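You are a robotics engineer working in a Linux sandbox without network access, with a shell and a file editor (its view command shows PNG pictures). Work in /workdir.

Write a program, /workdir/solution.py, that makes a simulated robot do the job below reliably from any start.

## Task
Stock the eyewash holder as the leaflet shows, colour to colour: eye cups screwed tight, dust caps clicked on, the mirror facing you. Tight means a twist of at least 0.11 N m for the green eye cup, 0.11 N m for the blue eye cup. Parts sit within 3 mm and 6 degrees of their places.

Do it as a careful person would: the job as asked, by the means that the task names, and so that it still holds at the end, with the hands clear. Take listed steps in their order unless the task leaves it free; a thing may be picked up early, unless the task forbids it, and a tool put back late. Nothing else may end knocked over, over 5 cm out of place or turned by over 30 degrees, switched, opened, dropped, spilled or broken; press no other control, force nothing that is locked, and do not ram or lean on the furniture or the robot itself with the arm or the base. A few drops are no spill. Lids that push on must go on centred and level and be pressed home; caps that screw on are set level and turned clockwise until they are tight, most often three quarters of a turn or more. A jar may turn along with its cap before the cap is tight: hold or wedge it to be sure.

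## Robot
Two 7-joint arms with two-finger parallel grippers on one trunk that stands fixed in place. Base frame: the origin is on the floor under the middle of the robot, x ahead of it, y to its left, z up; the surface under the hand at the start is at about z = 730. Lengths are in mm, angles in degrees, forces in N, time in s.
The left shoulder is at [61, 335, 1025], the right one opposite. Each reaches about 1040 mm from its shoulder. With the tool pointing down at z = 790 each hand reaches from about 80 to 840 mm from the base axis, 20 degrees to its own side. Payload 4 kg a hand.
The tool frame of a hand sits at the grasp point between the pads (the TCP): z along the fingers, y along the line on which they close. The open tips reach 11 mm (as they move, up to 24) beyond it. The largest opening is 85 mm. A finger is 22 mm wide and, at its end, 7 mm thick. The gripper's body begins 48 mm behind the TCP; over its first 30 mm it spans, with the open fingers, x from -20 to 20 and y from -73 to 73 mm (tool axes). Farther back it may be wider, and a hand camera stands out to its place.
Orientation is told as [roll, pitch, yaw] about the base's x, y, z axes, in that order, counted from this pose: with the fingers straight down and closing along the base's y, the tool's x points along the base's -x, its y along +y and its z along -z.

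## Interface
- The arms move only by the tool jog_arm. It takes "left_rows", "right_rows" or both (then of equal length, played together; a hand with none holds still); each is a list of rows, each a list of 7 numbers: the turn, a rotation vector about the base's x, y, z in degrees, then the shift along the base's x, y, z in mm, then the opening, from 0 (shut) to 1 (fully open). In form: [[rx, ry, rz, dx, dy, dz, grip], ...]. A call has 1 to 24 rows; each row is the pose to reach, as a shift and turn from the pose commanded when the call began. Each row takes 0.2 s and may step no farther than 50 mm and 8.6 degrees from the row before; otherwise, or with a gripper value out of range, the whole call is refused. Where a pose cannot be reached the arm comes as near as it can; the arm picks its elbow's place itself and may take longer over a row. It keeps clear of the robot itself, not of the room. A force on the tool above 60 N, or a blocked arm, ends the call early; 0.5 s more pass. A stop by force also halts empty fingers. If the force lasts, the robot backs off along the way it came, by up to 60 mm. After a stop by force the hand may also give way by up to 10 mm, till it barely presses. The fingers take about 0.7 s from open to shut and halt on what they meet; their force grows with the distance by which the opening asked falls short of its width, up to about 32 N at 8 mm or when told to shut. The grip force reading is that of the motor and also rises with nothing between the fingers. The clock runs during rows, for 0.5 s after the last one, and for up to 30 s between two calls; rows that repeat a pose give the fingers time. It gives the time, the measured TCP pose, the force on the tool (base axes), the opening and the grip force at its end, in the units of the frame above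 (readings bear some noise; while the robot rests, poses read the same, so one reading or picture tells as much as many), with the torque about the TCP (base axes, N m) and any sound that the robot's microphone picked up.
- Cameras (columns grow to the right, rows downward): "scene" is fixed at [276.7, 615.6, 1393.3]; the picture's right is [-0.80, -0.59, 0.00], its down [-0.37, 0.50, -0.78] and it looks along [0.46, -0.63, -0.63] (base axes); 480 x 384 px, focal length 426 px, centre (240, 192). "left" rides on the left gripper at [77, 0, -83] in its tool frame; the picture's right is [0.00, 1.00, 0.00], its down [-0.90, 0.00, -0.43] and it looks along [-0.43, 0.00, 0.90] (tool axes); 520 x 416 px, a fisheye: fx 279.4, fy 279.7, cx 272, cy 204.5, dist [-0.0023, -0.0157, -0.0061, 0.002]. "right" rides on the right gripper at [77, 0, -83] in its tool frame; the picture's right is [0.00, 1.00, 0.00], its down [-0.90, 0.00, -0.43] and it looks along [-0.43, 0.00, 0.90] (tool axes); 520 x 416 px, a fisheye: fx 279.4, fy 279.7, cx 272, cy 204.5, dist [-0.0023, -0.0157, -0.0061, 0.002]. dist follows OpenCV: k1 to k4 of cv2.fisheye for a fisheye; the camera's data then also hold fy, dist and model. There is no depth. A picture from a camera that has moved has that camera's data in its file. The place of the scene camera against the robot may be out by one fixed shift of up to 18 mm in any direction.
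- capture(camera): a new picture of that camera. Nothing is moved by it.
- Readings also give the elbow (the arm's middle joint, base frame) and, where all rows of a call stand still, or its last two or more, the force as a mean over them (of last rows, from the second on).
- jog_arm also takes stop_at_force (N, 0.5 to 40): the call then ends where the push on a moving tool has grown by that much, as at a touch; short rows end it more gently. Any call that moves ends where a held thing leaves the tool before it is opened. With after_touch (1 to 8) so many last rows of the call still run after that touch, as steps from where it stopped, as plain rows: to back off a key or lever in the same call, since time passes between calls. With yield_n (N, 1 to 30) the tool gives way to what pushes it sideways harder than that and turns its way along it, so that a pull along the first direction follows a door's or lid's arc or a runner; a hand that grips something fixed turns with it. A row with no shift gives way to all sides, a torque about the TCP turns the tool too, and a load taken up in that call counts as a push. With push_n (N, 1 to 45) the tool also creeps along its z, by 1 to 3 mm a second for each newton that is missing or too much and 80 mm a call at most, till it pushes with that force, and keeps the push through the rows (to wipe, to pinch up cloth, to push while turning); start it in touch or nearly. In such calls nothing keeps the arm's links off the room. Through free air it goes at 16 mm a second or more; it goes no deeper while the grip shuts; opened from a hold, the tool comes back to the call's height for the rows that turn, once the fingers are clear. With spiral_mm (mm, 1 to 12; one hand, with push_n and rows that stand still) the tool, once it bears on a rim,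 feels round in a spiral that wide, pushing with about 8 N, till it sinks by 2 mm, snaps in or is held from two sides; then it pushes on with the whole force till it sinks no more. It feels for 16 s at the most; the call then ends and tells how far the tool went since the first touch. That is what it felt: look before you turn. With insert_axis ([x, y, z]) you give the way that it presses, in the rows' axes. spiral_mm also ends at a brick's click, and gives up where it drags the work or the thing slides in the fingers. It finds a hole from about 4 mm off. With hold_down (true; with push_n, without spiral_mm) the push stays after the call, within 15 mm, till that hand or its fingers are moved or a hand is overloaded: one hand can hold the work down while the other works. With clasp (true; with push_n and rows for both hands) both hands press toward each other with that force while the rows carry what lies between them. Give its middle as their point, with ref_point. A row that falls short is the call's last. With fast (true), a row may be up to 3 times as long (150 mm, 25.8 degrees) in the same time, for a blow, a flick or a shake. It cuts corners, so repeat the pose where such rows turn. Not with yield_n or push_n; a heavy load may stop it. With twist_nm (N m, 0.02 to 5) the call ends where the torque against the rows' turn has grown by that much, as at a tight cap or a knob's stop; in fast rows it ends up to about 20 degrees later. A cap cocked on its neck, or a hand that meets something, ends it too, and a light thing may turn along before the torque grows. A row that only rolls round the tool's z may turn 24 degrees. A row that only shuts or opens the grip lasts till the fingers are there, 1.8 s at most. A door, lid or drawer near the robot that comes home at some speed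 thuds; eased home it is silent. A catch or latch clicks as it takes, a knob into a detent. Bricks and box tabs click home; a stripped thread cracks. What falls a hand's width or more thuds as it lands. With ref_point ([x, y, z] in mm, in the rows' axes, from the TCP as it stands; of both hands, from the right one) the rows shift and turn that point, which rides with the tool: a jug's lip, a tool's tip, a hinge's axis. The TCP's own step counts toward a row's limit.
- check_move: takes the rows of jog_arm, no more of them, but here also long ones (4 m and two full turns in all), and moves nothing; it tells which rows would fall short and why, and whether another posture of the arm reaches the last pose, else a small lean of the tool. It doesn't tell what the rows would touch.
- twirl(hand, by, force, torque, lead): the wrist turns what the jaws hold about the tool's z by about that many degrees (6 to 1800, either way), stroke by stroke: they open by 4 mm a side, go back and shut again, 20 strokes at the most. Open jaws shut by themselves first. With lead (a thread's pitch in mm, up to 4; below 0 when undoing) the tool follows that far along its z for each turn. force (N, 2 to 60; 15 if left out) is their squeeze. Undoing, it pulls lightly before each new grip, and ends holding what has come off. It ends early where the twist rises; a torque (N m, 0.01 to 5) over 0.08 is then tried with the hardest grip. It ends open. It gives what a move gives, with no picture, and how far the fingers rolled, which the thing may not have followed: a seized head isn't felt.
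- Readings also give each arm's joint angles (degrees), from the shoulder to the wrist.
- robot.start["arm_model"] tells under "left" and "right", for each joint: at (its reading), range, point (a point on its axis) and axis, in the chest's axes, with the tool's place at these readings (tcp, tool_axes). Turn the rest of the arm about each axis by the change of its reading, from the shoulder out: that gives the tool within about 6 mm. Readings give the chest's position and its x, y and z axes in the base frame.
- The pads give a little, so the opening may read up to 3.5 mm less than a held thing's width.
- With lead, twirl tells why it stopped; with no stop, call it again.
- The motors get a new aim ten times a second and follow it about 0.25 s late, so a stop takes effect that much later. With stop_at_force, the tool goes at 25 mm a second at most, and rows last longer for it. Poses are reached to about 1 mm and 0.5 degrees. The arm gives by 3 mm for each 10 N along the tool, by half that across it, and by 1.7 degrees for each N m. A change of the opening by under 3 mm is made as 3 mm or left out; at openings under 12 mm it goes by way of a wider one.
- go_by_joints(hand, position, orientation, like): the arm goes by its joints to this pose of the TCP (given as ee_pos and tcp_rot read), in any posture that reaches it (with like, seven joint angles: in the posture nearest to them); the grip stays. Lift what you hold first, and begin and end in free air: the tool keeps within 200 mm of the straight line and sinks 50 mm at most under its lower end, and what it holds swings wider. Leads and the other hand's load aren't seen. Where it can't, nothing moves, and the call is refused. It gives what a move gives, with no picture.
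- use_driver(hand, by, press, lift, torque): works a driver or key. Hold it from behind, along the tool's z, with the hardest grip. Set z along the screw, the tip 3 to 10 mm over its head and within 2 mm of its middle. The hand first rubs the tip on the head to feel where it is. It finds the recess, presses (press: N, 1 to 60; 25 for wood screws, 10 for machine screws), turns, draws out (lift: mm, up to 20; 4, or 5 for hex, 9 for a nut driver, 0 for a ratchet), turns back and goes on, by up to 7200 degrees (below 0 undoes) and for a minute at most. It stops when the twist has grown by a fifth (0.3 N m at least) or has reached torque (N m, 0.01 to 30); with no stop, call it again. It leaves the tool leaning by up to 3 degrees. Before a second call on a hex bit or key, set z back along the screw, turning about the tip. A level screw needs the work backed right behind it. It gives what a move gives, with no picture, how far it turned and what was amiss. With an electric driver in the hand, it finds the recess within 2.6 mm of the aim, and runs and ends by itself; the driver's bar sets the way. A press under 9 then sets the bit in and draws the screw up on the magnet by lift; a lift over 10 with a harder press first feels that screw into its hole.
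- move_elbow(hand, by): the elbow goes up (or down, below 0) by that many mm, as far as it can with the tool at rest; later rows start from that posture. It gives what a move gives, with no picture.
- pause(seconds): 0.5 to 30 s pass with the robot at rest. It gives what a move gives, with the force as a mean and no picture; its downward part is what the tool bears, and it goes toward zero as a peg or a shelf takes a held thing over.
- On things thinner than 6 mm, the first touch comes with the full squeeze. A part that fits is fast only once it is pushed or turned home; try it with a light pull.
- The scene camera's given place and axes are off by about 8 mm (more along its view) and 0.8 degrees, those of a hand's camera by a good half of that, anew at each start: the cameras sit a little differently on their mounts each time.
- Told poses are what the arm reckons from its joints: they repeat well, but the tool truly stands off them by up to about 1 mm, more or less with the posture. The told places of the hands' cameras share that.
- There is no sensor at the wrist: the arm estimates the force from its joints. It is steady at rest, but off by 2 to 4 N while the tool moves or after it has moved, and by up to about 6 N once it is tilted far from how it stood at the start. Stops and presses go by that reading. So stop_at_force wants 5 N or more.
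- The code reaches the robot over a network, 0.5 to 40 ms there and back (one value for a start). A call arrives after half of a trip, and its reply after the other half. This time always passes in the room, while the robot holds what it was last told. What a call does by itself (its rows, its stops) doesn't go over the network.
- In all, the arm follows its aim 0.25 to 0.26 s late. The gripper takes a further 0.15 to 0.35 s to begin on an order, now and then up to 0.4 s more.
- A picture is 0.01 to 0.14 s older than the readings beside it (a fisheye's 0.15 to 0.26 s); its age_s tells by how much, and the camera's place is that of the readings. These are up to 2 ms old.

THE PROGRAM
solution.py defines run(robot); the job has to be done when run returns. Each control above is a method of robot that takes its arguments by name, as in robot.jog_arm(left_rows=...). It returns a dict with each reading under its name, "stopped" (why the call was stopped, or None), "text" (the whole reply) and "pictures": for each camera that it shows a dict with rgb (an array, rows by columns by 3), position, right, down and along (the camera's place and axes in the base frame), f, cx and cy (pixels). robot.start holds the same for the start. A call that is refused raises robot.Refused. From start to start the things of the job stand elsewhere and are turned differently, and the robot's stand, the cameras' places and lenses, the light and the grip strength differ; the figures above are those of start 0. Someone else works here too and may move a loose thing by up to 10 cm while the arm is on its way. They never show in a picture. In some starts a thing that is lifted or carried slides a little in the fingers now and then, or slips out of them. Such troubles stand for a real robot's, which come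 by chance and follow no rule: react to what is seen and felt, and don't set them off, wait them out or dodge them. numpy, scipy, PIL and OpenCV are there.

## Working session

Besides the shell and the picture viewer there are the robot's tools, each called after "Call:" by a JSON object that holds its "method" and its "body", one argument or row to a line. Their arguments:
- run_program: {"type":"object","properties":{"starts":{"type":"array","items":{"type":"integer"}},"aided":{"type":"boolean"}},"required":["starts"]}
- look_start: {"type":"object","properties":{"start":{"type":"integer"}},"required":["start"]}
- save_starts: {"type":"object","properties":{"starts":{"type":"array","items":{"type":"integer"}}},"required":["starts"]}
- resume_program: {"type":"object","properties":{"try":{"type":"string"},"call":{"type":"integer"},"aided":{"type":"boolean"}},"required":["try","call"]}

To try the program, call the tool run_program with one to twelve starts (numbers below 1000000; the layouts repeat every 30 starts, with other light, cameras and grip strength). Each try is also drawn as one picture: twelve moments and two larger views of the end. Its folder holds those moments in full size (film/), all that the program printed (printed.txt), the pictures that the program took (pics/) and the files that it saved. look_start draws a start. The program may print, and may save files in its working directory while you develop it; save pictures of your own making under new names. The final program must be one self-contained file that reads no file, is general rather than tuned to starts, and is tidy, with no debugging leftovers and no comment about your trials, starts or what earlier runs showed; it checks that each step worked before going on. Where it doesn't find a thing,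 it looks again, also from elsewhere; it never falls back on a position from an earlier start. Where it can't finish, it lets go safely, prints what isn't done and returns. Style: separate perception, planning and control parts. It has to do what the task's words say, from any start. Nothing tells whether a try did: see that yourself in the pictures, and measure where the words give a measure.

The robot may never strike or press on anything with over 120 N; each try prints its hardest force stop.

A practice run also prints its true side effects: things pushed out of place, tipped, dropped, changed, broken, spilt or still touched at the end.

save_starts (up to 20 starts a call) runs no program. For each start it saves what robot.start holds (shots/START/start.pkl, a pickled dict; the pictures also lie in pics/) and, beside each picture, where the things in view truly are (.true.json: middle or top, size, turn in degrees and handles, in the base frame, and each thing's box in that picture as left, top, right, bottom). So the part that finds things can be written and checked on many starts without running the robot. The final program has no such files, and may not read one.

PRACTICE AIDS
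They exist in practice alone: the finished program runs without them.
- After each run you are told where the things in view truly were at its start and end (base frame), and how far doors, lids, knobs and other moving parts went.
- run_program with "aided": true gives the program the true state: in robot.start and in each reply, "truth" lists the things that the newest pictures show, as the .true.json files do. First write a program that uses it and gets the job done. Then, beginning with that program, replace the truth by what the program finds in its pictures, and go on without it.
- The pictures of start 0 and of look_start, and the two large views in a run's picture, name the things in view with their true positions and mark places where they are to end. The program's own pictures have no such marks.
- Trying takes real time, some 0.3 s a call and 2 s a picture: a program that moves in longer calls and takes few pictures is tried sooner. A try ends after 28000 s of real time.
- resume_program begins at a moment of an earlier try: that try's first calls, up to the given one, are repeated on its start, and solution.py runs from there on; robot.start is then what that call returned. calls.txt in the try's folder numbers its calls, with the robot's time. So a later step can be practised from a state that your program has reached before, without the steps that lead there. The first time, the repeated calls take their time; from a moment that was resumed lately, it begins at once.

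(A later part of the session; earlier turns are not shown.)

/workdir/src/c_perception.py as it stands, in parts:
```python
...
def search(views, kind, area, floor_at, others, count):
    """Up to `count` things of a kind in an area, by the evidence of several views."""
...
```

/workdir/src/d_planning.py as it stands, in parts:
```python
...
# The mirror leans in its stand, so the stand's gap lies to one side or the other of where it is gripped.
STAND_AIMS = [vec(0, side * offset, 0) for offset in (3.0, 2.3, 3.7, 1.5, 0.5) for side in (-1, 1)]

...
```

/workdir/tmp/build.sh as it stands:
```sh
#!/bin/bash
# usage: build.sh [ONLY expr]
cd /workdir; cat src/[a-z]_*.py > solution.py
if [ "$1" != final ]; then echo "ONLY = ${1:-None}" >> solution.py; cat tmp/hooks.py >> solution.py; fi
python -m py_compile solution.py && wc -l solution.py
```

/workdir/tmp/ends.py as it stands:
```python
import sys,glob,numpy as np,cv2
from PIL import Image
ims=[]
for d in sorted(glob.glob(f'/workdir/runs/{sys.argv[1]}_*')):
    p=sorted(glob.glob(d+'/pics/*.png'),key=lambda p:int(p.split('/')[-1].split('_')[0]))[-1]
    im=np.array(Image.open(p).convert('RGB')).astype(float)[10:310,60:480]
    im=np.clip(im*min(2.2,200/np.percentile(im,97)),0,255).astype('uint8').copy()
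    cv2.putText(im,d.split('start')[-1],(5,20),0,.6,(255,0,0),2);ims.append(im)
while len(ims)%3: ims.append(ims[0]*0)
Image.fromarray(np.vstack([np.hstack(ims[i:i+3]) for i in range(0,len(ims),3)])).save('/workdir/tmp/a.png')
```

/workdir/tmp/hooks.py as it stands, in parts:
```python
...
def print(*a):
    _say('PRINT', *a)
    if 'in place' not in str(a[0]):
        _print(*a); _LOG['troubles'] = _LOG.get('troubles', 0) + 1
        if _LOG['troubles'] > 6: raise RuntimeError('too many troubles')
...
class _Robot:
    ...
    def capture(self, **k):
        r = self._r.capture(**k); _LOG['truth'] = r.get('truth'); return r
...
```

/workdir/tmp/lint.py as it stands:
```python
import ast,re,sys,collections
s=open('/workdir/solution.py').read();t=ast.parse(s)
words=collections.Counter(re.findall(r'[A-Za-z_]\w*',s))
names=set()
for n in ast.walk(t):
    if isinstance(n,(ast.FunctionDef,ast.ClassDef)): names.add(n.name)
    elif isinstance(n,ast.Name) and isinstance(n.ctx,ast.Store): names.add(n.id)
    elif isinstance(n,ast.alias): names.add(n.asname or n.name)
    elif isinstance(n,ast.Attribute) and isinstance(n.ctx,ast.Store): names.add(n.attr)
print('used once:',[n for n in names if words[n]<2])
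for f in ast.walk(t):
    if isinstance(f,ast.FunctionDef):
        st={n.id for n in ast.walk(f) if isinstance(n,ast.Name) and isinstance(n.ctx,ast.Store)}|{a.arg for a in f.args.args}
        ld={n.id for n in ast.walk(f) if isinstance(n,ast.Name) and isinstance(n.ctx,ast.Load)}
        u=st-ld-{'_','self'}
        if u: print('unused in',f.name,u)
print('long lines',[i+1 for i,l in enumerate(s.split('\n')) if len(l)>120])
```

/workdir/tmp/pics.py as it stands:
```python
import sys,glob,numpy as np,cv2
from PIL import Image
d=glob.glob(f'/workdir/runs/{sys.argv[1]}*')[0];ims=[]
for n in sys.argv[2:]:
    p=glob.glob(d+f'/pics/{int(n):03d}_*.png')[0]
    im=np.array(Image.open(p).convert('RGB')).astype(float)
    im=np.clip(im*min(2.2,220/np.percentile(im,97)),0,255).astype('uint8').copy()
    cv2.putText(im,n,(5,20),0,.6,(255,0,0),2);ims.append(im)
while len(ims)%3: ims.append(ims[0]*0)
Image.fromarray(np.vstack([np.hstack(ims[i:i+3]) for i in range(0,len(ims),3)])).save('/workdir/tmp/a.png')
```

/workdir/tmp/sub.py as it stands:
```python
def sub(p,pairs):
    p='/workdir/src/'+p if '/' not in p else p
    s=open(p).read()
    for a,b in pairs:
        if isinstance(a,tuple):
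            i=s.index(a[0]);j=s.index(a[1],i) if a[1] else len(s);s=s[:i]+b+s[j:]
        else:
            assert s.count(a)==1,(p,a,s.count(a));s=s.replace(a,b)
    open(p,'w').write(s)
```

```bash
cd /workdir && export OMP_NUM_THREADS=1 && python - <<'E'
import sys; sys.path.insert(0,'tmp')
from sub import sub
sub('d_planning.py',[('for offset in (3.0, 2.3, 3.7, 1.5, 0.5) for side in (-1, 1)]','for side in (1, -1) for offset in (3.0, 2.3, 3.7, 1.5, 0.5)]')])
E
tmp/build.sh final && python tmp/lint.py && cp solution.py tmp/final_v2.py && rm -rf tmp/src_v2 && cp -r src tmp/src_v2 && (timeout 500 python tmp/t_job.py 0 2>&1 | tail -8); tail -5 solution.py; head -30 solution.py
```

```text
1957 solution.py
used once: ['__matmul__']
long lines []
14 12s [] [] []
16 12s [] [] []
18 12s [] [] []
20 12s [] [] []
22 12s [] [] []
24 12s [] [] []
26 12s [] [] []
28 12s [] [] []


def run(robot):
    missing = Job(robot).run()
    print("Not done: " + ", ".join(missing) if missing else "The holder is stocked.")
"""Stock an eyewash holder with two arms.

The holder is first turned to face the robot.  Then, in the leaflet's order, come the bottles,
the eye cups, the dust caps, the mirror, the yellow pods, the pink pods and the eye pad packs.

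Parts of this file: geometry, models, perception, planning, control, and the job itself.
Lengths are in mm, angles in degrees, forces in N.
"""
import itertools
import math
from collections import Counter
from contextlib import suppress
from dataclasses import dataclass, field, replace
from functools import cached_property, lru_cache

import cv2
import numpy as np
from scipy.optimize import least_squares
from scipy.spatial.transform import Rotation

# ======================================================================================
# Geometry
# ======================================================================================

TABLE = 730.0
UP = np.array([0.0, 0.0, 1.0])
FINGERS_DOWN = np.diag([-1.0, 1.0, -1.0])
SIDE = {"left": 1, "right": -1}
```

Call:
{"method": "run_program", "body": {
  "starts": [900,901,902,903,904,905,906,907,908,909]
}}

```text
start 900: the program ran to its end; ended at 933 s after 620 calls; force stops 0; side effects: none; picture: runs/037_start900/film.png
truly, at the start (base frame, mm): eyewash holder middle [633.0, -18.0, 786.0], turned 106.0 degrees; green eyewash bottle middle [834.0, 162.0, 795.0], turned 68.0 degrees; pink pod middle [569.0, 313.0, 775.0], turned -89.0 degrees; pink pod middle [568.0, 363.0, 775.0], turned -89.0 degrees; pink pod middle [619.0, 314.0, 775.0], turned -89.0 degrees; pink pod middle [618.0, 364.0, 775.0], turned -89.0 degrees; eye pad pack middle [676.0, 343.0, 765.0], turned -89.0 degrees; blue eyewash bottle middle [838.0, -145.0, 795.0], turned -111.0 degrees; yellow pod middle [582.0, -332.0, 775.0], turned -102.0 degrees; yellow pod middle [571.0, -381.0, 775.0], turned -102.0 degrees; yellow pod middle [630.0, -343.0, 775.0], turned -102.0 degrees; yellow pod middle [620.0, -392.0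, 775.0], turned -102.0 degrees; eye pad pack middle [681.0, -383.0, 765.0], turned -102.0 degrees; mirror middle [732.0, 350.0, 793.0], turned -89.0 degrees; green eye cup middle [652.0, 245.0, 755.0], turned -89.0 degrees; green dust cap middle [578.0, 247.0, 743.0], turned -89.0 degrees
truly, at the end (base frame, mm): eyewash holder middle [582.0, -10.0, 786.0], turned -90.0 degrees; green eyewash bottle middle [598.0, 101.0, 803.0], turned 82.0 degrees; pink pod middle [536.0, 44.0, 779.0], turned -90.0 degrees; pink pod middle [535.0, -28.0, 779.0], turned -90.0 degrees; pink pod middle [536.0, -64.0, 779.0], turned -89.0 degrees; pink pod middle [536.0, 8.0, 779.0], turned -90.0 degrees; eye pad pack middle [536.0, 102.0, 769.0], turned -91.0 degrees; blue eyewash bottle middle [598.0, -122.0, 803.0], turned -125.0 degrees; yellow pod middle [576.0, 43.0, 779.0], turned -89.0 degrees; yellow pod middle [576.0, 8.0, 779.0], turned -91.0 degrees; yellow pod middle [576.0, -64.0, 779.0], turned -91.0 degrees; yellow pod middle [576.0, -28.0, 779.0], turned -90.0 degrees; eye pad pack middle [536.0, -121.0, 769.0], turned -90.0 degrees; mirror middle [626.0, -11.0, 797.0], turned -90.0 degrees; green eye cup middle [598.0, 101.0, 875.0], turned -91.0 degrees; green dust cap middle [598.0, 101.0, 896.0], turned -43.0 degrees
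The green bottle is in place.
The blue bottle is in place.
The green eye cup is in place.
The blue eye cup is in place.
The green dust cap is in place.
The blue dust cap is in place.
The mirror is in place.
The yellow pod 1 is in place.
The yellow pod 2 is in place.
The yellow pod 3 is in place.
The yellow pod 4 is in place.
The pink pod 1 is in place.
The pink pod 2 is in place.
The pink pod 3 is in place.
The pink pod 4 is in place.
The eye pad pack 1 is in place.
The eye pad pack 2 is in place.
The holder is stocked.

start 901: the program ran to its end; ended at 904 s after 606 calls; force stops 0; side effects: none; picture: runs/037_start901/film.png
truly, at the start (base frame, mm): eyewash holder middle [594.0, 20.0, 786.0], turned 41.0 degrees; green eyewash bottle middle [654.0, 308.0, 799.0], turned -88.0 degrees; pink pod middle [498.0, 365.0, 775.0], turned -88.0 degrees; pink pod middle [496.0, 415.0, 775.0], turned -88.0 degrees; pink pod middle [548.0, 367.0, 775.0], turned -88.0 degrees; pink pod middle [546.0, 417.0, 775.0], turned -88.0 degrees; eye pad pack middle [604.0, 397.0, 765.0], turned -88.0 degrees; blue eyewash bottle middle [786.0, -222.0, 795.0], turned 108.0 degrees; yellow pod middle [441.0, -279.0, 775.0], turned -100.0 degrees; yellow pod middle [432.0, -328.0, 775.0], turned -100.0 degrees; yellow pod middle [490.0, -288.0, 775.0], turned -100.0 degrees; yellow pod middle [481.0, -337.0, 775.0], turned -100.0 degrees; eye pad pack middle [542.0, -325.0, 765.0], turned -100.0 degrees; mirror middle [661.0, 404.0, 793.0], turned -88.0 degrees; green eye cup middle [582.0, 298.0, 755.0], turned -88.0 degrees; green dust cap middle [508.0, 299.0, 743.0], turned -88.0 degrees
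truly, at the end (base frame, mm): eyewash holder middle [580.0, 18.0, 786.0], turned -90.0 degrees; green eyewash bottle middle [597.0, 130.0, 803.0], turned -102.0 degrees; pink pod middle [535.0, 72.0, 779.0], turned -90.0 degrees; pink pod middle [534.0, 0.0, 779.0], turned -92.0 degrees; pink pod middle [533.0, -36.0, 779.0], turned -88.0 degrees; pink pod middle [534.0, 36.0, 779.0], turned -89.0 degrees; eye pad pack middle [535.0, 130.0, 769.0], turned -91.0 degrees; blue eyewash bottle middle [595.0, -95.0, 803.0], turned 106.0 degrees; yellow pod middle [574.0, -36.0, 779.0], turned -91.0 degrees; yellow pod middle [574.0, 0.0, 779.0], turned -90.0 degrees; yellow pod middle [575.0, 72.0, 779.0], turned -90.0 degrees; yellow pod middle [574.0, 36.0, 779.0], turned -91.0 degrees; eye pad pack middle [533.0, -94.0, 769.0], turned -90.0 degrees; mirror middle [624.0, 17.0, 797.0], turned -90.0 degrees; green eye cup middle [597.0, 130.0, 875.0], turned -87.0 degrees; green dust cap middle [597.0, 130.0, 896.0], turned -45.0 degrees
The green bottle is in place.
The blue bottle is in place.
The green eye cup is in place.
The blue eye cup is in place.
The green dust cap is in place.
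The blue dust cap is in place.
The mirror is in place.
The yellow pod 1 is in place.
The yellow pod 2 is in place.
The yellow pod 3 is in place.
The yellow pod 4 is in place.
The pink pod 1 is in place.
The pink pod 2 is in place.
The pink pod 3 is in place.
The pink pod 4 is in place.
The eye pad pack 1 is in place.
The eye pad pack 2 is in place.
The holder is stocked.

start 902: the program ran to its end; ended at 901 s after 584 calls; force stops 0; side effects: none; picture: runs/037_start902/film.png
truly, at the start (base frame, mm): eyewash holder middle [716.0, 44.0, 786.0], turned 19.0 degrees; green eyewash bottle middle [852.0, 371.0, 795.0], turned -26.0 degrees; pink pod middle [547.0, 308.0, 775.0], turned -92.0 degrees; pink pod middle [549.0, 358.0, 775.0], turned -92.0 degrees; pink pod middle [597.0, 306.0, 775.0], turned -92.0 degrees; pink pod middle [599.0, 356.0, 775.0], turned -92.0 degrees; eye pad pack middle [656.0, 332.0, 765.0], turned -92.0 degrees; blue eyewash bottle middle [806.0, -139.0, 795.0], turned -15.0 degrees; yellow pod middle [529.0, -254.0, 775.0], turned -95.0 degrees; yellow pod middle [525.0, -304.0, 775.0], turned -95.0 degrees; yellow pod middle [579.0, -258.0, 775.0], turned -95.0 degrees; yellow pod middle [575.0, -308.0, 775.0], turned -95.0 degrees; eye pad pack middle [634.0, -291.0, 765.0], turned -95.0 degrees; mirror middle [713.0, 335.0, 793.0], turned -92.0 degrees; green eye cup middle [627.0, 235.0, 755.0], turned -92.0 degrees; green dust cap middle [553.0, 242.0, 743.0], turned -92.0 degrees
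truly, at the end (base frame, mm): eyewash holder middle [592.0, 22.0, 786.0], turned -90.0 degrees; green eyewash bottle middle [608.0, 135.0, 803.0], turned -10.0 degrees; pink pod middle [546.0, 76.0, 779.0], turned -89.0 degrees; pink pod middle [546.0, 4.0, 779.0], turned -89.0 degrees; pink pod middle [546.0, -32.0, 779.0], turned -91.0 degrees; pink pod middle [546.0, 40.0, 779.0], turned -89.0 degrees; eye pad pack middle [545.0, 133.0, 769.0], turned -90.0 degrees; blue eyewash bottle middle [608.0, -90.0, 803.0], turned -36.0 degrees; yellow pod middle [586.0, 76.0, 779.0], turned -90.0 degrees; yellow pod middle [586.0, 40.0, 779.0], turned -90.0 degrees; yellow pod middle [585.0, -32.0, 779.0], turned -90.0 degrees; yellow pod middle [585.0, 4.0, 779.0], turned -90.0 degrees; eye pad pack middle [545.0, -89.0, 769.0], turned -90.0 degrees; mirror middle [636.0, 23.0, 797.0], turned -90.0 degrees; green eye cup middle [608.0, 135.0, 875.0], turned -72.0 degrees; green dust cap middle [608.0, 135.0, 896.0], turned -150.0 degrees
The green bottle is in place.
The blue bottle is in place.
The green eye cup is in place.
The blue eye cup is in place.
The green dust cap is in place.
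The blue dust cap is in place.
The mirror is in place.
The yellow pod 1 is in place.
The yellow pod 2 is in place.
The yellow pod 3 is in place.
The yellow pod 4 is in place.
The pink pod 1 is in place.
The pink pod 2 is in place.
The pink pod 3 is in place.
The pink pod 4 is in place.
The eye pad pack 1 is in place.
The eye pad pack 2 is in place.
The holder is stocked.

start 903: the program ran to its end; ended at 883 s after 589 calls; force stops 0; side effects: none; picture: runs/037_start903/film.png
truly, at the start (base frame, mm): eyewash holder middle [558.0, 47.0, 786.0], turned -1.0 degrees; green eyewash bottle middle [627.0, 203.0, 799.0], turned 70.0 degrees; pink pod middle [453.0, 265.0, 775.0], turned -89.0 degrees; pink pod middle [452.0, 315.0, 775.0], turned -89.0 degrees; pink pod middle [503.0, 265.0, 775.0], turned -89.0 degrees; pink pod middle [502.0, 315.0, 775.0], turned -89.0 degrees; eye pad pack middle [561.0, 294.0, 765.0], turned -89.0 degrees; blue eyewash bottle middle [710.0, -191.0, 795.0], turned 180.0 degrees; yellow pod middle [433.0, -327.0, 775.0], turned -91.0 degrees; yellow pod middle [432.0, -377.0, 775.0], turned -91.0 degrees; yellow pod middle [483.0, -328.0, 775.0], turned -91.0 degrees; yellow pod middle [482.0, -378.0, 775.0], turned -91.0 degrees; eye pad pack middle [540.0, -357.0, 765.0], turned -91.0 degrees; mirror middle [617.0, 300.0, 793.0], turned -89.0 degrees; green eye cup middle [536.0, 196.0, 755.0], turned -89.0 degrees; green dust cap middle [462.0, 199.0, 743.0], turned -89.0 degrees
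truly, at the end (base frame, mm): eyewash holder middle [581.0, -27.0, 786.0], turned -90.0 degrees; green eyewash bottle middle [596.0, 85.0, 803.0], turned 10.0 degrees; pink pod middle [535.0, -82.0, 779.0], turned -89.0 degrees; pink pod middle [535.0, -45.0, 779.0], turned -90.0 degrees; pink pod middle [535.0, 27.0, 779.0], turned -90.0 degrees; pink pod middle [535.0, -9.0, 779.0], turned -90.0 degrees; eye pad pack middle [534.0, 85.0, 769.0], turned -90.0 degrees; blue eyewash bottle middle [598.0, -140.0, 803.0], turned -179.0 degrees; yellow pod middle [575.0, -81.0, 779.0], turned -89.0 degrees; yellow pod middle [575.0, 27.0, 779.0], turned -89.0 degrees; yellow pod middle [575.0, -9.0, 779.0], turned -91.0 degrees; yellow pod middle [575.0, -45.0, 779.0], turned -90.0 degrees; eye pad pack middle [535.0, -140.0, 769.0], turned -90.0 degrees; mirror middle [625.0, -26.0, 797.0], turned -90.0 degrees; green eye cup middle [596.0, 85.0, 875.0], turned -89.0 degrees; green dust cap middle [596.0, 85.0, 896.0], turned -45.0 degrees
The green bottle is in place.
The blue bottle is in place.
The green eye cup is in place.
The blue eye cup is in place.
The green dust cap is in place.
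The blue dust cap is in place.
The mirror is in place.
The yellow pod 1 is in place.
The yellow pod 2 is in place.
The yellow pod 3 is in place.
The yellow pod 4 is in place.
The pink pod 1 is in place.
The pink pod 2 is in place.
The pink pod 3 is in place.
The pink pod 4 is in place.
The eye pad pack 1 is in place.
The eye pad pack 2 is in place.
The holder is stocked.

start 904: the program ran to its end; ended at 895 s after 586 calls; force stops 0; side effects: none; picture: runs/037_start904/film.png
truly, at the start (base frame, mm): eyewash holder middle [672.0, -47.0, 786.0], turned -15.0 degrees; green eyewash bottle middle [831.0, 181.0, 795.0], turned 132.0 degrees; pink pod middle [595.0, 283.0, 775.0], turned -82.0 degrees; pink pod middle [588.0, 332.0, 775.0], turned -82.0 degrees; pink pod middle [644.0, 290.0, 775.0], turned -82.0 degrees; pink pod middle [637.0, 339.0, 775.0], turned -82.0 degrees; eye pad pack middle [698.0, 325.0, 765.0], turned -82.0 degrees; blue eyewash bottle middle [729.0, -253.0, 799.0], turned 113.0 degrees; yellow pod middle [547.0, -309.0, 775.0], turned -98.0 degrees; yellow pod middle [540.0, -359.0, 775.0], turned -98.0 degrees; yellow pod middle [597.0, -316.0, 775.0], turned -98.0 degrees; yellow pod middle [589.0, -366.0, 775.0], turned -98.0 degrees; eye pad pack middle [650.0, -353.0, 765.0], turned -98.0 degrees; mirror middle [756.0, 338.0, 793.0], turned -82.0 degrees; green eye cup middle [685.0, 225.0, 755.0], turned -82.0 degrees; green dust cap middle [612.0, 219.0, 743.0], turned -82.0 degrees
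truly, at the end (base frame, mm): eyewash holder middle [581.0, -16.0, 786.0], turned -90.0 degrees; green eyewash bottle middle [597.0, 96.0, 803.0], turned 148.0 degrees; pink pod middle [535.0, 38.0, 779.0], turned -90.0 degrees; pink pod middle [535.0, 2.0, 779.0], turned -90.0 degrees; pink pod middle [535.0, -70.0, 779.0], turned -90.0 degrees; pink pod middle [535.0, -34.0, 779.0], turned -90.0 degrees; eye pad pack middle [535.0, 97.0, 769.0], turned -90.0 degrees; blue eyewash bottle middle [597.0, -129.0, 803.0], turned 122.0 degrees; yellow pod middle [575.0, -70.0, 779.0], turned -90.0 degrees; yellow pod middle [575.0, -34.0, 779.0], turned -90.0 degrees; yellow pod middle [575.0, 2.0, 779.0], turned -90.0 degrees; yellow pod middle [575.0, 38.0, 779.0], turned -90.0 degrees; eye pad pack middle [534.0, -128.0, 769.0], turned -90.0 degrees; mirror middle [625.0, -17.0, 797.0], turned -90.0 degrees; green eye cup middle [597.0, 96.0, 875.0], turned -73.0 degrees; green dust cap middle [597.0, 96.0, 896.0], turned -45.0 degrees
The green bottle is in place.
The blue bottle is in place.
The green eye cup is in place.
The blue eye cup is in place.
The green dust cap is in place.
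The blue dust cap is in place.
The mirror is in place.
The yellow pod 1 is in place.
The yellow pod 2 is in place.
The yellow pod 3 is in place.
The yellow pod 4 is in place.
The pink pod 1 is in place.
The pink pod 2 is in place.
The pink pod 3 is in place.
The pink pod 4 is in place.
The eye pad pack 1 is in place.
The eye pad pack 2 is in place.
The holder is stocked.

start 905: the program ran to its end; ended at 560 s after 318 calls; force stops 0; side effects: none; picture: runs/037_start905/film.png
truly, at the start (base frame, mm): eyewash holder middle [606.0, -18.0, 786.0], turned 161.0 degrees; green eyewash bottle middle [724.0, 146.0, 795.0], turned -9.0 degrees; pink pod middle [518.0, 322.0, 775.0], turned -90.0 degrees; pink pod middle [518.0, 372.0, 775.0], turned -90.0 degrees; pink pod middle [568.0, 322.0, 775.0], turned -90.0 degrees; pink pod middle [568.0, 372.0, 775.0], turned -90.0 degrees; eye pad pack middle [626.0, 351.0, 765.0], turned -90.0 degrees; blue eyewash bottle middle [747.0, -219.0, 795.0], turned 77.0 degrees; yellow pod middle [464.0, -306.0, 775.0], turned -90.0 degrees; yellow pod middle [464.0, -356.0, 775.0], turned -90.0 degrees; yellow pod middle [514.0, -306.0, 775.0], turned -90.0 degrees; yellow pod middle [514.0, -356.0, 775.0], turned -90.0 degrees; eye pad pack middle [572.0, -334.0, 765.0], turned -90.0 degrees; mirror middle [682.0, 356.0, 793.0], turned -90.0 degrees; green eye cup middle [600.0, 253.0, 755.0], turned -90.0 degrees; green dust cap middle [526.0, 256.0, 743.0], turned -90.0 degrees
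truly, at the end (base frame, mm): eyewash holder middle [581.0, 4.0, 786.0], turned -90.0 degrees; green eyewash bottle middle [598.0, 116.0, 803.0], turned -9.0 degrees; pink pod middle [518.0, 322.0, 775.0], turned -90.0 degrees; pink pod middle [518.0, 372.0, 775.0], turned -90.0 degrees; pink pod middle [568.0, 322.0, 775.0], turned -90.0 degrees; pink pod middle [568.0, 372.0, 775.0], turned -90.0 degrees; eye pad pack middle [626.0, 351.0, 765.0], turned -90.0 degrees; blue eyewash bottle middle [597.0, -108.0, 803.0], turned 33.0 degrees; yellow pod middle [464.0, -306.0, 775.0], turned -90.0 degrees; yellow pod middle [464.0, -356.0, 775.0], turned -90.0 degrees; yellow pod middle [514.0, -306.0, 775.0], turned -90.0 degrees; yellow pod middle [514.0, -356.0, 775.0], turned -90.0 degrees; eye pad pack middle [572.0, -334.0, 765.0], turned -90.0 degrees; mirror middle [583.0, 9.0, 763.0], turned 180.0 degrees; green eye cup middle [598.0, 116.0, 875.0], turned -89.0 degrees; green dust cap middle [598.0, 116.0, 896.0], turned -45.0 degrees
The green bottle is in place.
The blue bottle is in place.
The green eye cup is in place.
The blue eye cup is in place.
The green dust cap is in place.
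The blue dust cap is in place.
mirror: it slipped out of the fingers.
Cannot go on: the holder could not be found.
Not done: mirror, yellow pod 1, yellow pod 2, yellow pod 3, yellow pod 4, pink pod 1, pink pod 2, pink pod 3, pink pod 4, eye pad pack 1, eye pad pack 2

start 906: the program ran to its end; ended at 919 s after 589 calls; force stops 0; side effects: none; picture: runs/037_start906/film.png
truly, at the start (base frame, mm): eyewash holder middle [666.0, -90.0, 786.0], turned -166.0 degrees; green eyewash bottle middle [818.0, 70.0, 795.0], turned -152.0 degrees; pink pod middle [584.0, 297.0, 775.0], turned -101.0 degrees; pink pod middle [594.0, 346.0, 775.0], turned -101.0 degrees; pink pod middle [633.0, 287.0, 775.0], turned -101.0 degrees; pink pod middle [643.0, 336.0, 775.0], turned -101.0 degrees; eye pad pack middle [695.0, 303.0, 765.0], turned -101.0 degrees; blue eyewash bottle middle [794.0, -326.0, 795.0], turned 48.0 degrees; yellow pod middle [530.0, -347.0, 775.0], turned -93.0 degrees; yellow pod middle [527.0, -397.0, 775.0], turned -93.0 degrees; yellow pod middle [580.0, -350.0, 775.0], turned -93.0 degrees; yellow pod middle [577.0, -400.0, 775.0], turned -93.0 degrees; eye pad pack middle [636.0, -381.0, 765.0], turned -93.0 degrees; mirror middle [751.0, 297.0, 793.0], turned -101.0 degrees; green eye cup middle [650.0, 212.0, 755.0], turned -101.0 degrees; green dust cap middle [579.0, 231.0, 743.0], turned -101.0 degrees
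truly, at the end (base frame, mm): eyewash holder middle [582.0, -19.0, 786.0], turned -90.0 degrees; green eyewash bottle middle [598.0, 93.0, 803.0], turned -139.0 degrees; pink pod middle [536.0, 35.0, 779.0], turned -90.0 degrees; pink pod middle [536.0, -36.0, 779.0], turned -90.0 degrees; pink pod middle [536.0, -72.0, 779.0], turned -91.0 degrees; pink pod middle [536.0, 0.0, 779.0], turned -90.0 degrees; eye pad pack middle [536.0, 94.0, 769.0], turned -90.0 degrees; blue eyewash bottle middle [597.0, -131.0, 803.0], turned 16.0 degrees; yellow pod middle [575.0, -72.0, 779.0], turned -90.0 degrees; yellow pod middle [575.0, -37.0, 779.0], turned -91.0 degrees; yellow pod middle [576.0, -1.0, 779.0], turned -89.0 degrees; yellow pod middle [576.0, 35.0, 779.0], turned -91.0 degrees; eye pad pack middle [536.0, -131.0, 769.0], turned -90.0 degrees; mirror middle [626.0, -18.0, 797.0], turned -90.0 degrees; green eye cup middle [598.0, 93.0, 875.0], turned -92.0 degrees; green dust cap middle [598.0, 93.0, 896.0], turned -45.0 degrees
The green bottle is in place.
The blue bottle is in place.
The green eye cup is in place.
The blue eye cup is in place.
The green dust cap is in place.
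The blue dust cap is in place.
The mirror is in place.
The yellow pod 1 is in place.
The yellow pod 2 is in place.
The yellow pod 3 is in place.
The yellow pod 4 is in place.
The pink pod 1 is in place.
The pink pod 2 is in place.
The pink pod 3 is in place.
The pink pod 4 is in place.
The eye pad pack 1 is in place.
The eye pad pack 2 is in place.
The holder is stocked.

start 907: the program ran to its end; ended at 910 s after 607 calls; force stops 0; side effects: none; picture: runs/037_start907/film.png
truly, at the start (base frame, mm): eyewash holder middle [592.0, 25.0, 786.0], turned -179.0 degrees; green eyewash bottle middle [715.0, 176.0, 795.0], turned 56.0 degrees; pink pod middle [441.0, 264.0, 775.0], turned -99.0 degrees; pink pod middle [449.0, 313.0, 775.0], turned -99.0 degrees; pink pod middle [490.0, 255.0, 775.0], turned -99.0 degrees; pink pod middle [499.0, 305.0, 775.0], turned -99.0 degrees; eye pad pack middle [552.0, 274.0, 765.0], turned -99.0 degrees; blue eyewash bottle middle [797.0, -260.0, 795.0], turned -175.0 degrees; yellow pod middle [469.0, -371.0, 775.0], turned -95.0 degrees; yellow pod middle [465.0, -421.0, 775.0], turned -95.0 degrees; yellow pod middle [519.0, -375.0, 775.0], turned -95.0 degrees; yellow pod middle [515.0, -425.0, 775.0], turned -95.0 degrees; eye pad pack middle [575.0, -408.0, 765.0], turned -95.0 degrees; mirror middle [609.0, 269.0, 793.0], turned -99.0 degrees; green eye cup middle [510.0, 181.0, 755.0], turned -99.0 degrees; green dust cap middle [438.0, 197.0, 743.0], turned -99.0 degrees
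truly, at the end (base frame, mm): eyewash holder middle [583.0, -63.0, 786.0], turned -90.0 degrees; green eyewash bottle middle [600.0, 49.0, 803.0], turned 56.0 degrees; pink pod middle [537.0, -117.0, 779.0], turned -90.0 degrees; pink pod middle [537.0, -81.0, 779.0], turned -90.0 degrees; pink pod middle [537.0, -8.0, 779.0], turned -90.0 degrees; pink pod middle [537.0, -45.0, 779.0], turned -89.0 degrees; eye pad pack middle [538.0, 50.0, 769.0], turned -90.0 degrees; blue eyewash bottle middle [598.0, -175.0, 803.0], turned 155.0 degrees; yellow pod middle [577.0, -117.0, 779.0], turned -90.0 degrees; yellow pod middle [577.0, -9.0, 779.0], turned -90.0 degrees; yellow pod middle [577.0, -45.0, 779.0], turned -90.0 degrees; yellow pod middle [577.0, -81.0, 779.0], turned -90.0 degrees; eye pad pack middle [536.0, -175.0, 769.0], turned -90.0 degrees; mirror middle [627.0, -63.0, 797.0], turned -90.0 degrees; green eye cup middle [600.0, 49.0, 875.0], turned -89.0 degrees; green dust cap middle [600.0, 49.0, 896.0], turned -51.0 degrees
The green bottle is in place.
The blue bottle is in place.
The green eye cup is in place.
The blue eye cup is in place.
The green dust cap is in place.
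The blue dust cap is in place.
The mirror is in place.
The yellow pod 1 is in place.
The yellow pod 2 is in place.
The yellow pod 3 is in place.
The yellow pod 4 is in place.
The pink pod 1 is in place.
The pink pod 2 is in place.
The pink pod 3 is in place.
The pink pod 4 is in place.
The eye pad pack 1 is in place.
The eye pad pack 2 is in place.
The holder is stocked.

start 908: the program ran to its end; ended at 904 s after 605 calls; force stops 0; side effects: none; picture: runs/037_start908/film.png
truly, at the start (base frame, mm): eyewash holder middle [633.0, -36.0, 786.0], turned -2.0 degrees; green eyewash bottle middle [762.0, 321.0, 795.0], turned -50.0 degrees; pink pod middle [445.0, 299.0, 775.0], turned -91.0 degrees; pink pod middle [447.0, 349.0, 775.0], turned -91.0 degrees; pink pod middle [495.0, 298.0, 775.0], turned -91.0 degrees; pink pod middle [497.0, 348.0, 775.0], turned -91.0 degrees; eye pad pack middle [554.0, 324.0, 765.0], turned -91.0 degrees; blue eyewash bottle middle [695.0, -260.0, 795.0], turned -114.0 degrees; yellow pod middle [468.0, -297.0, 775.0], turned -81.0 degrees; yellow pod middle [476.0, -347.0, 775.0], turned -81.0 degrees; yellow pod middle [517.0, -289.0, 775.0], turned -81.0 degrees; yellow pod middle [525.0, -338.0, 775.0], turned -81.0 degrees; eye pad pack middle [579.0, -307.0, 765.0], turned -81.0 degrees; mirror middle [611.0, 328.0, 793.0], turned -91.0 degrees; green eye cup middle [526.0, 227.0, 755.0], turned -91.0 degrees; green dust cap middle [452.0, 233.0, 743.0], turned -91.0 degrees
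truly, at the end (base frame, mm): eyewash holder middle [582.0, 14.0, 786.0], turned -90.0 degrees; green eyewash bottle middle [598.0, 127.0, 803.0], turned -9.0 degrees; pink pod middle [535.0, -40.0, 779.0], turned -90.0 degrees; pink pod middle [536.0, -4.0, 779.0], turned -91.0 degrees; pink pod middle [536.0, 68.0, 779.0], turned -90.0 degrees; pink pod middle [536.0, 32.0, 779.0], turned -89.0 degrees; eye pad pack middle [536.0, 126.0, 769.0], turned -90.0 degrees; blue eyewash bottle middle [598.0, -98.0, 803.0], turned -103.0 degrees; yellow pod middle [576.0, -39.0, 779.0], turned -91.0 degrees; yellow pod middle [576.0, 68.0, 779.0], turned -89.0 degrees; yellow pod middle [576.0, 32.0, 779.0], turned -90.0 degrees; yellow pod middle [576.0, -4.0, 779.0], turned -91.0 degrees; eye pad pack middle [535.0, -97.0, 769.0], turned -90.0 degrees; mirror middle [626.0, 14.0, 797.0], turned -90.0 degrees; green eye cup middle [598.0, 127.0, 875.0], turned -94.0 degrees; green dust cap middle [598.0, 127.0, 896.0], turned -46.0 degrees
The green bottle is in place.
The blue bottle is in place.
The green eye cup is in place.
The blue eye cup is in place.
The green dust cap is in place.
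The blue dust cap is in place.
The mirror is in place.
The yellow pod 1 is in place.
The yellow pod 2 is in place.
The yellow pod 3 is in place.
The yellow pod 4 is in place.
The pink pod 1 is in place.
The pink pod 2 is in place.
The pink pod 3 is in place.
The pink pod 4 is in place.
The eye pad pack 1 is in place.
The eye pad pack 2 is in place.
The holder is stocked.

start 909: the program ran to its end; ended at 964 s after 665 calls; force stops 0; side effects: none; picture: runs/037_start909/film.png
truly, at the start (base frame, mm): eyewash holder middle [633.0, -23.0, 786.0], turned -4.0 degrees; green eyewash bottle middle [764.0, 239.0, 795.0], turned -59.0 degrees; pink pod middle [508.0, 283.0, 775.0], turned -96.0 degrees; pink pod middle [513.0, 333.0, 775.0], turned -96.0 degrees; pink pod middle [558.0, 278.0, 775.0], turned -96.0 degrees; pink pod middle [562.0, 328.0, 775.0], turned -96.0 degrees; eye pad pack middle [618.0, 300.0, 765.0], turned -96.0 degrees; blue eyewash bottle middle [762.0, -261.0, 795.0], turned -129.0 degrees; yellow pod middle [481.0, -399.0, 775.0], turned -89.0 degrees; yellow pod middle [482.0, -449.0, 775.0], turned -89.0 degrees; yellow pod middle [531.0, -398.0, 775.0], turned -89.0 degrees; yellow pod middle [532.0, -448.0, 775.0], turned -89.0 degrees; eye pad pack middle [589.0, -425.0, 765.0], turned -89.0 degrees; mirror middle [675.0, 300.0, 793.0], turned -96.0 degrees; green eye cup middle [583.0, 205.0, 755.0], turned -96.0 degrees; green dust cap middle [509.0, 216.0, 743.0], turned -96.0 degrees
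truly, at the end (base frame, mm): eyewash holder middle [582.0, -30.0, 786.0], turned -90.0 degrees; green eyewash bottle middle [598.0, 82.0, 803.0], turned -9.0 degrees; pink pod middle [536.0, 24.0, 779.0], turned -87.0 degrees; pink pod middle [536.0, -48.0, 779.0], turned -90.0 degrees; pink pod middle [536.0, -84.0, 779.0], turned -89.0 degrees; pink pod middle [536.0, -12.0, 779.0], turned -90.0 degrees; eye pad pack middle [536.0, 83.0, 769.0], turned -90.0 degrees; blue eyewash bottle middle [599.0, -142.0, 803.0], turned -172.0 degrees; yellow pod middle [576.0, -84.0, 779.0], turned -90.0 degrees; yellow pod middle [576.0, 24.0, 779.0], turned -89.0 degrees; yellow pod middle [576.0, -12.0, 779.0], turned -88.0 degrees; yellow pod middle [576.0, -48.0, 779.0], turned -94.0 degrees; eye pad pack middle [536.0, -142.0, 769.0], turned -90.0 degrees; mirror middle [626.0, -29.0, 797.0], turned -90.0 degrees; green eye cup middle [598.0, 82.0, 875.0], turned -87.0 degrees; green dust cap middle [598.0, 82.0, 896.0], turned -51.0 degrees
The green bottle is in place.
The blue bottle is in place.
The green eye cup is in place.
The blue eye cup is in place.
The green dust cap is in place.
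The blue dust cap is in place.
mirror: it slipped out of the fingers.
The mirror is in place.
The yellow pod 1 is in place.
The yellow pod 2 is in place.
The yellow pod 3 is in place.
The yellow pod 4 is in place.
The pink pod 1 is in place.
The pink pod 2 is in place.
The pink pod 3 is in place.
The pink pod 4 is in place.
The eye pad pack 1 is in place.
The eye pad pack 2 is in place.
The holder is stocked.
```

```bash
cd /workdir && ls runs/037_start905; sed -n 225,285p runs/037_start905/calls.txt | cut -c1-220; ls runs/037_start905/pics | grep png | tail -32 | tr '\n' ' '; grep -n -i "left the tool\|thud" runs/037_start909/calls.txt | cut -c1-250
```

```text
calls.txt
film
film.png
pics
printed.txt
solution.py
225 447.7 s capture
226 449.5 s jog_arm
227 451.0 s jog_arm
228 452.0 s pause
229 452.0 s capture
230 453.0 s jog_arm
231 453.9 s jog_arm
232 454.8 s jog_arm
233 455.7 s jog_arm
234 457.3 s jog_arm
235 458.4 s jog_arm
236 461.7 s jog_arm
237 462.7 s pause
238 462.7 s capture
239 463.8 s jog_arm
240 464.9 s pause
241 464.9 s capture
242 466.2 s jog_arm
243 467.1 s jog_arm
244 468.0 s jog_arm
245 468.9 s jog_arm
246 469.8 s jog_arm
247 471.3 s jog_arm
248 472.6 s jog_arm
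249 473.9 s jog_arm
250 475.4 s jog_arm
251 476.1 s jog_arm
252 477.7 s jog_arm
253 478.6 s jog_arm
254 479.5 s jog_arm
255 480.5 s pause
256 480.5 s capture
257 483.0 s jog_arm
258 486.1 s jog_arm
259 487.1 s pause
260 487.1 s capture
261 488.6 s jog_arm
262 489.6 s jog_arm
263 490.9 s jog_arm
264 491.9 s pause
265 491.9 s capture
266 492.8 s jog_arm
267 493.7 s jog_arm
268 494.6 s jog_arm
269 495.5 s jog_arm
270 496.8 s jog_arm
271 498.3 s jog_arm
272 502.3 s jog_arm
273 505.4 s jog_arm
274 508.2 s jog_arm
275 509.2 s pause
276 509.2 s capture
277 511.2 s jog_arm
278 512.2 s pause
279 512.2 s capture
280 514.6 s jog_arm
281 515.6 s pause
282 515.7 s capture
283 517.8 s jog_arm
284 518.7 s jog_arm
285 519.7 s pause
165_left.png 170_right.png 174_right.png 184_right.png 187_right.png 212_right.png 216_left.png 220_left.png 230_left.png 233_left.png 254_left.png 258_right.png 262_right.png 271_right.png 275_right.png 290_right.png 294_left.png 300_left.png 311_left.png 314_left.png 318_left.png 322_right.png 325_right.png 328_right.png 331_left.png 334_left.png 337_left.png 340_left.png 345_right.png 348_right.png 351_right.png 354_right.png 
```

```bash
cd /workdir && python tmp/pics.py 037_start905 294 300 311 314 318 322; ls runs/037_start905/film
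```

```text
00_0s.png
01_22s.png
02_61s.png
03_80s.png
04_102s.png
05_123s.png
06_156s.png
07_183s.png
08_297s.png
09_397s.png
10_490s.png
11_560s.png
```

View /workdir/tmp/a.png

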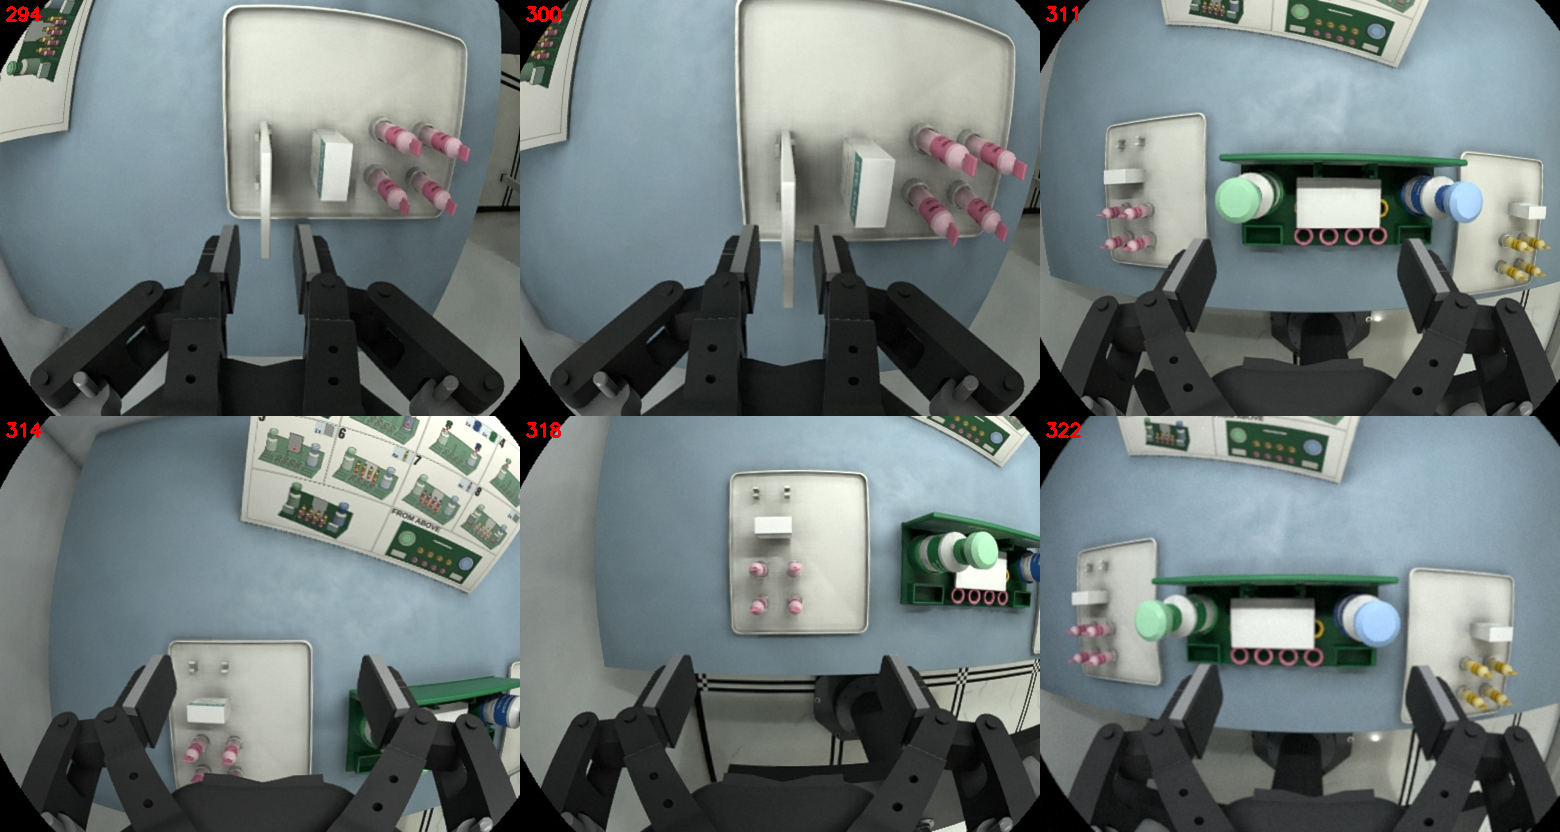

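```bash
cd /workdir && cat > solution.py <<'E'
def run(robot):
    s = robot.start
    for k in ("time", "stopped", "heard", "left_ee_pos", "left_tcp_rot", "left_force", "left_grip_width", "left_joint angles"):
        print(k, s.get(k))
    t = robot.capture(camera="left").get("truth") or []
    print([x for x in t if "mirror" in x["name"]])
E
```

```text
(no output)
```

Call:
{"method": "resume_program", "body": {
  "try": "037_start905",
  "call": 272,
  "aided": true
}}

```text
start 905: the program ran to its end; ended at 502 s after 1 calls; force stops 0; side effects: none; picture: runs/038_start905/film.png
truly, at the start (base frame, mm): eyewash holder middle [606.0, -18.0, 786.0], turned 161.0 degrees; green eyewash bottle middle [724.0, 146.0, 795.0], turned -9.0 degrees; pink pod middle [518.0, 322.0, 775.0], turned -90.0 degrees; pink pod middle [518.0, 372.0, 775.0], turned -90.0 degrees; pink pod middle [568.0, 322.0, 775.0], turned -90.0 degrees; pink pod middle [568.0, 372.0, 775.0], turned -90.0 degrees; eye pad pack middle [626.0, 351.0, 765.0], turned -90.0 degrees; blue eyewash bottle middle [747.0, -219.0, 795.0], turned 77.0 degrees; yellow pod middle [464.0, -306.0, 775.0], turned -90.0 degrees; yellow pod middle [464.0, -356.0, 775.0], turned -90.0 degrees; yellow pod middle [514.0, -306.0, 775.0], turned -90.0 degrees; yellow pod middle [514.0, -356.0, 775.0], turned -90.0 degrees; eye pad pack middle [572.0, -334.0, 765.0], turned -90.0 degrees; mirror middle [682.0, 356.0, 793.0], turned -90.0 degrees; green eye cup middle [600.0, 253.0, 755.0], turned -90.0 degrees; green dust cap middle [526.0, 256.0, 743.0], turned -90.0 degrees
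truly, at the end (base frame, mm): eyewash holder middle [581.0, 4.0, 786.0], turned -90.0 degrees; green eyewash bottle middle [598.0, 116.0, 803.0], turned -9.0 degrees; pink pod middle [518.0, 322.0, 775.0], turned -90.0 degrees; pink pod middle [518.0, 372.0, 775.0], turned -90.0 degrees; pink pod middle [568.0, 322.0, 775.0], turned -90.0 degrees; pink pod middle [568.0, 372.0, 775.0], turned -90.0 degrees; eye pad pack middle [626.0, 351.0, 765.0], turned -90.0 degrees; blue eyewash bottle middle [597.0, -108.0, 803.0], turned 33.0 degrees; yellow pod middle [464.0, -306.0, 775.0], turned -90.0 degrees; yellow pod middle [464.0, -356.0, 775.0], turned -90.0 degrees; yellow pod middle [514.0, -306.0, 775.0], turned -90.0 degrees; yellow pod middle [514.0, -356.0, 775.0], turned -90.0 degrees; eye pad pack middle [572.0, -334.0, 765.0], turned -90.0 degrees; mirror middle [609.0, 10.0, 779.0], turned 117.0 degrees; green eye cup middle [598.0, 116.0, 875.0], turned -89.0 degrees; green dust cap middle [598.0, 116.0, 896.0], turned -45.0 degrees
time 502.3
stopped stopped in row 14 (left hand): the held thing left the tool; the commanded pose is now the measured one
heard None
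left_ee_pos [625.4, 5.5, 980.2]
left_tcp_rot [-0.1, 0.0, 89.6]
left_force [-0.9, 0.1, 1.1]
left_grip_width 0.0
left_joint angles [25.9, 54.2, -14.6, 33.8, 11.9, 92.8, 56.4]
[{'name': 'mirror', 'centre': [609.0, 10.0, 779.0], 'size': [70.0, 6.0, 118.0], 'yaw': 117.0, 'tilt': 91, 'foot_top_z': [742.0, 815.0]}]
```

```bash
cd /workdir && cp tmp/final_v2.py solution.py; grep -H "slipped" runs/*/printed.txt | cut -c1-120; cat > tmp/q.py <<'E'
import glob,re,collections,numpy as np
for f in sorted(glob.glob('runs/0[23]*/log.txt')):
    L=open(f).read().split('\n'); out=[]; cur=None;n=0
    for l in L:
        if 'choose' in l: 
            cur=[]; out.append((re.search(r'choose (.*?) \[',l).group(1),cur))
        m=re.search(r'TRUE .* dz (-?[\d.]+) tilt (\d+)',l)
        if m and cur is not None: cur.append((float(m.group(1)),int(m.group(2))))
    out=[o for o in out if o[1]]
    big=[(i,k,v) for i,(k,v) in enumerate(out) if min(a for a,b in v)<-2.2]
    if big: print(f[5:-8],len(out),big)
E
python tmp/q.py | cut -c1-330
```

```text
runs/028_start22/printed.txt:green bottle: it slipped out of the fingers.
runs/028_start29/printed.txt:blue bottle: it slipped out of the fingers.
runs/035_start673/printed.txt:mirror: it slipped out of the fingers.
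runs/036_start631/printed.txt:mirror: it slipped out of the fingers.
runs/036_start650/printed.txt:mirror: it slipped out of the fingers.
runs/037_start905/printed.txt:mirror: it slipped out of the fingers.
runs/037_start909/printed.txt:mirror: it slipped out of the fingers.Traceback (most recent call last):
  File "/workdir/tmp/q.py", line 6, in <module>
    cur=[]; out.append((re.search(r'choose (.*?) \[',l).group(1),cur))
                        ^^^^^^^^^^^^^^^^^^^^^^^^^^^^^^^^^^^^^
AttributeError: 'NoneType' object has no attribute 'group'
```

```bash
cd /workdir && cmp solution.py tmp/final_v2.py && echo same && export OMP_NUM_THREADS=1 && python tmp/ends.py 037 && ls runs | tail -20
```

```text
same
035_start664
035_start673
035_start688
036_start631
036_start637
036_start650
036_start664
036_start688
036_start694
037_start900
037_start901
037_start902
037_start903
037_start904
037_start905
037_start906
037_start907
037_start908
037_start909
038_start905
```

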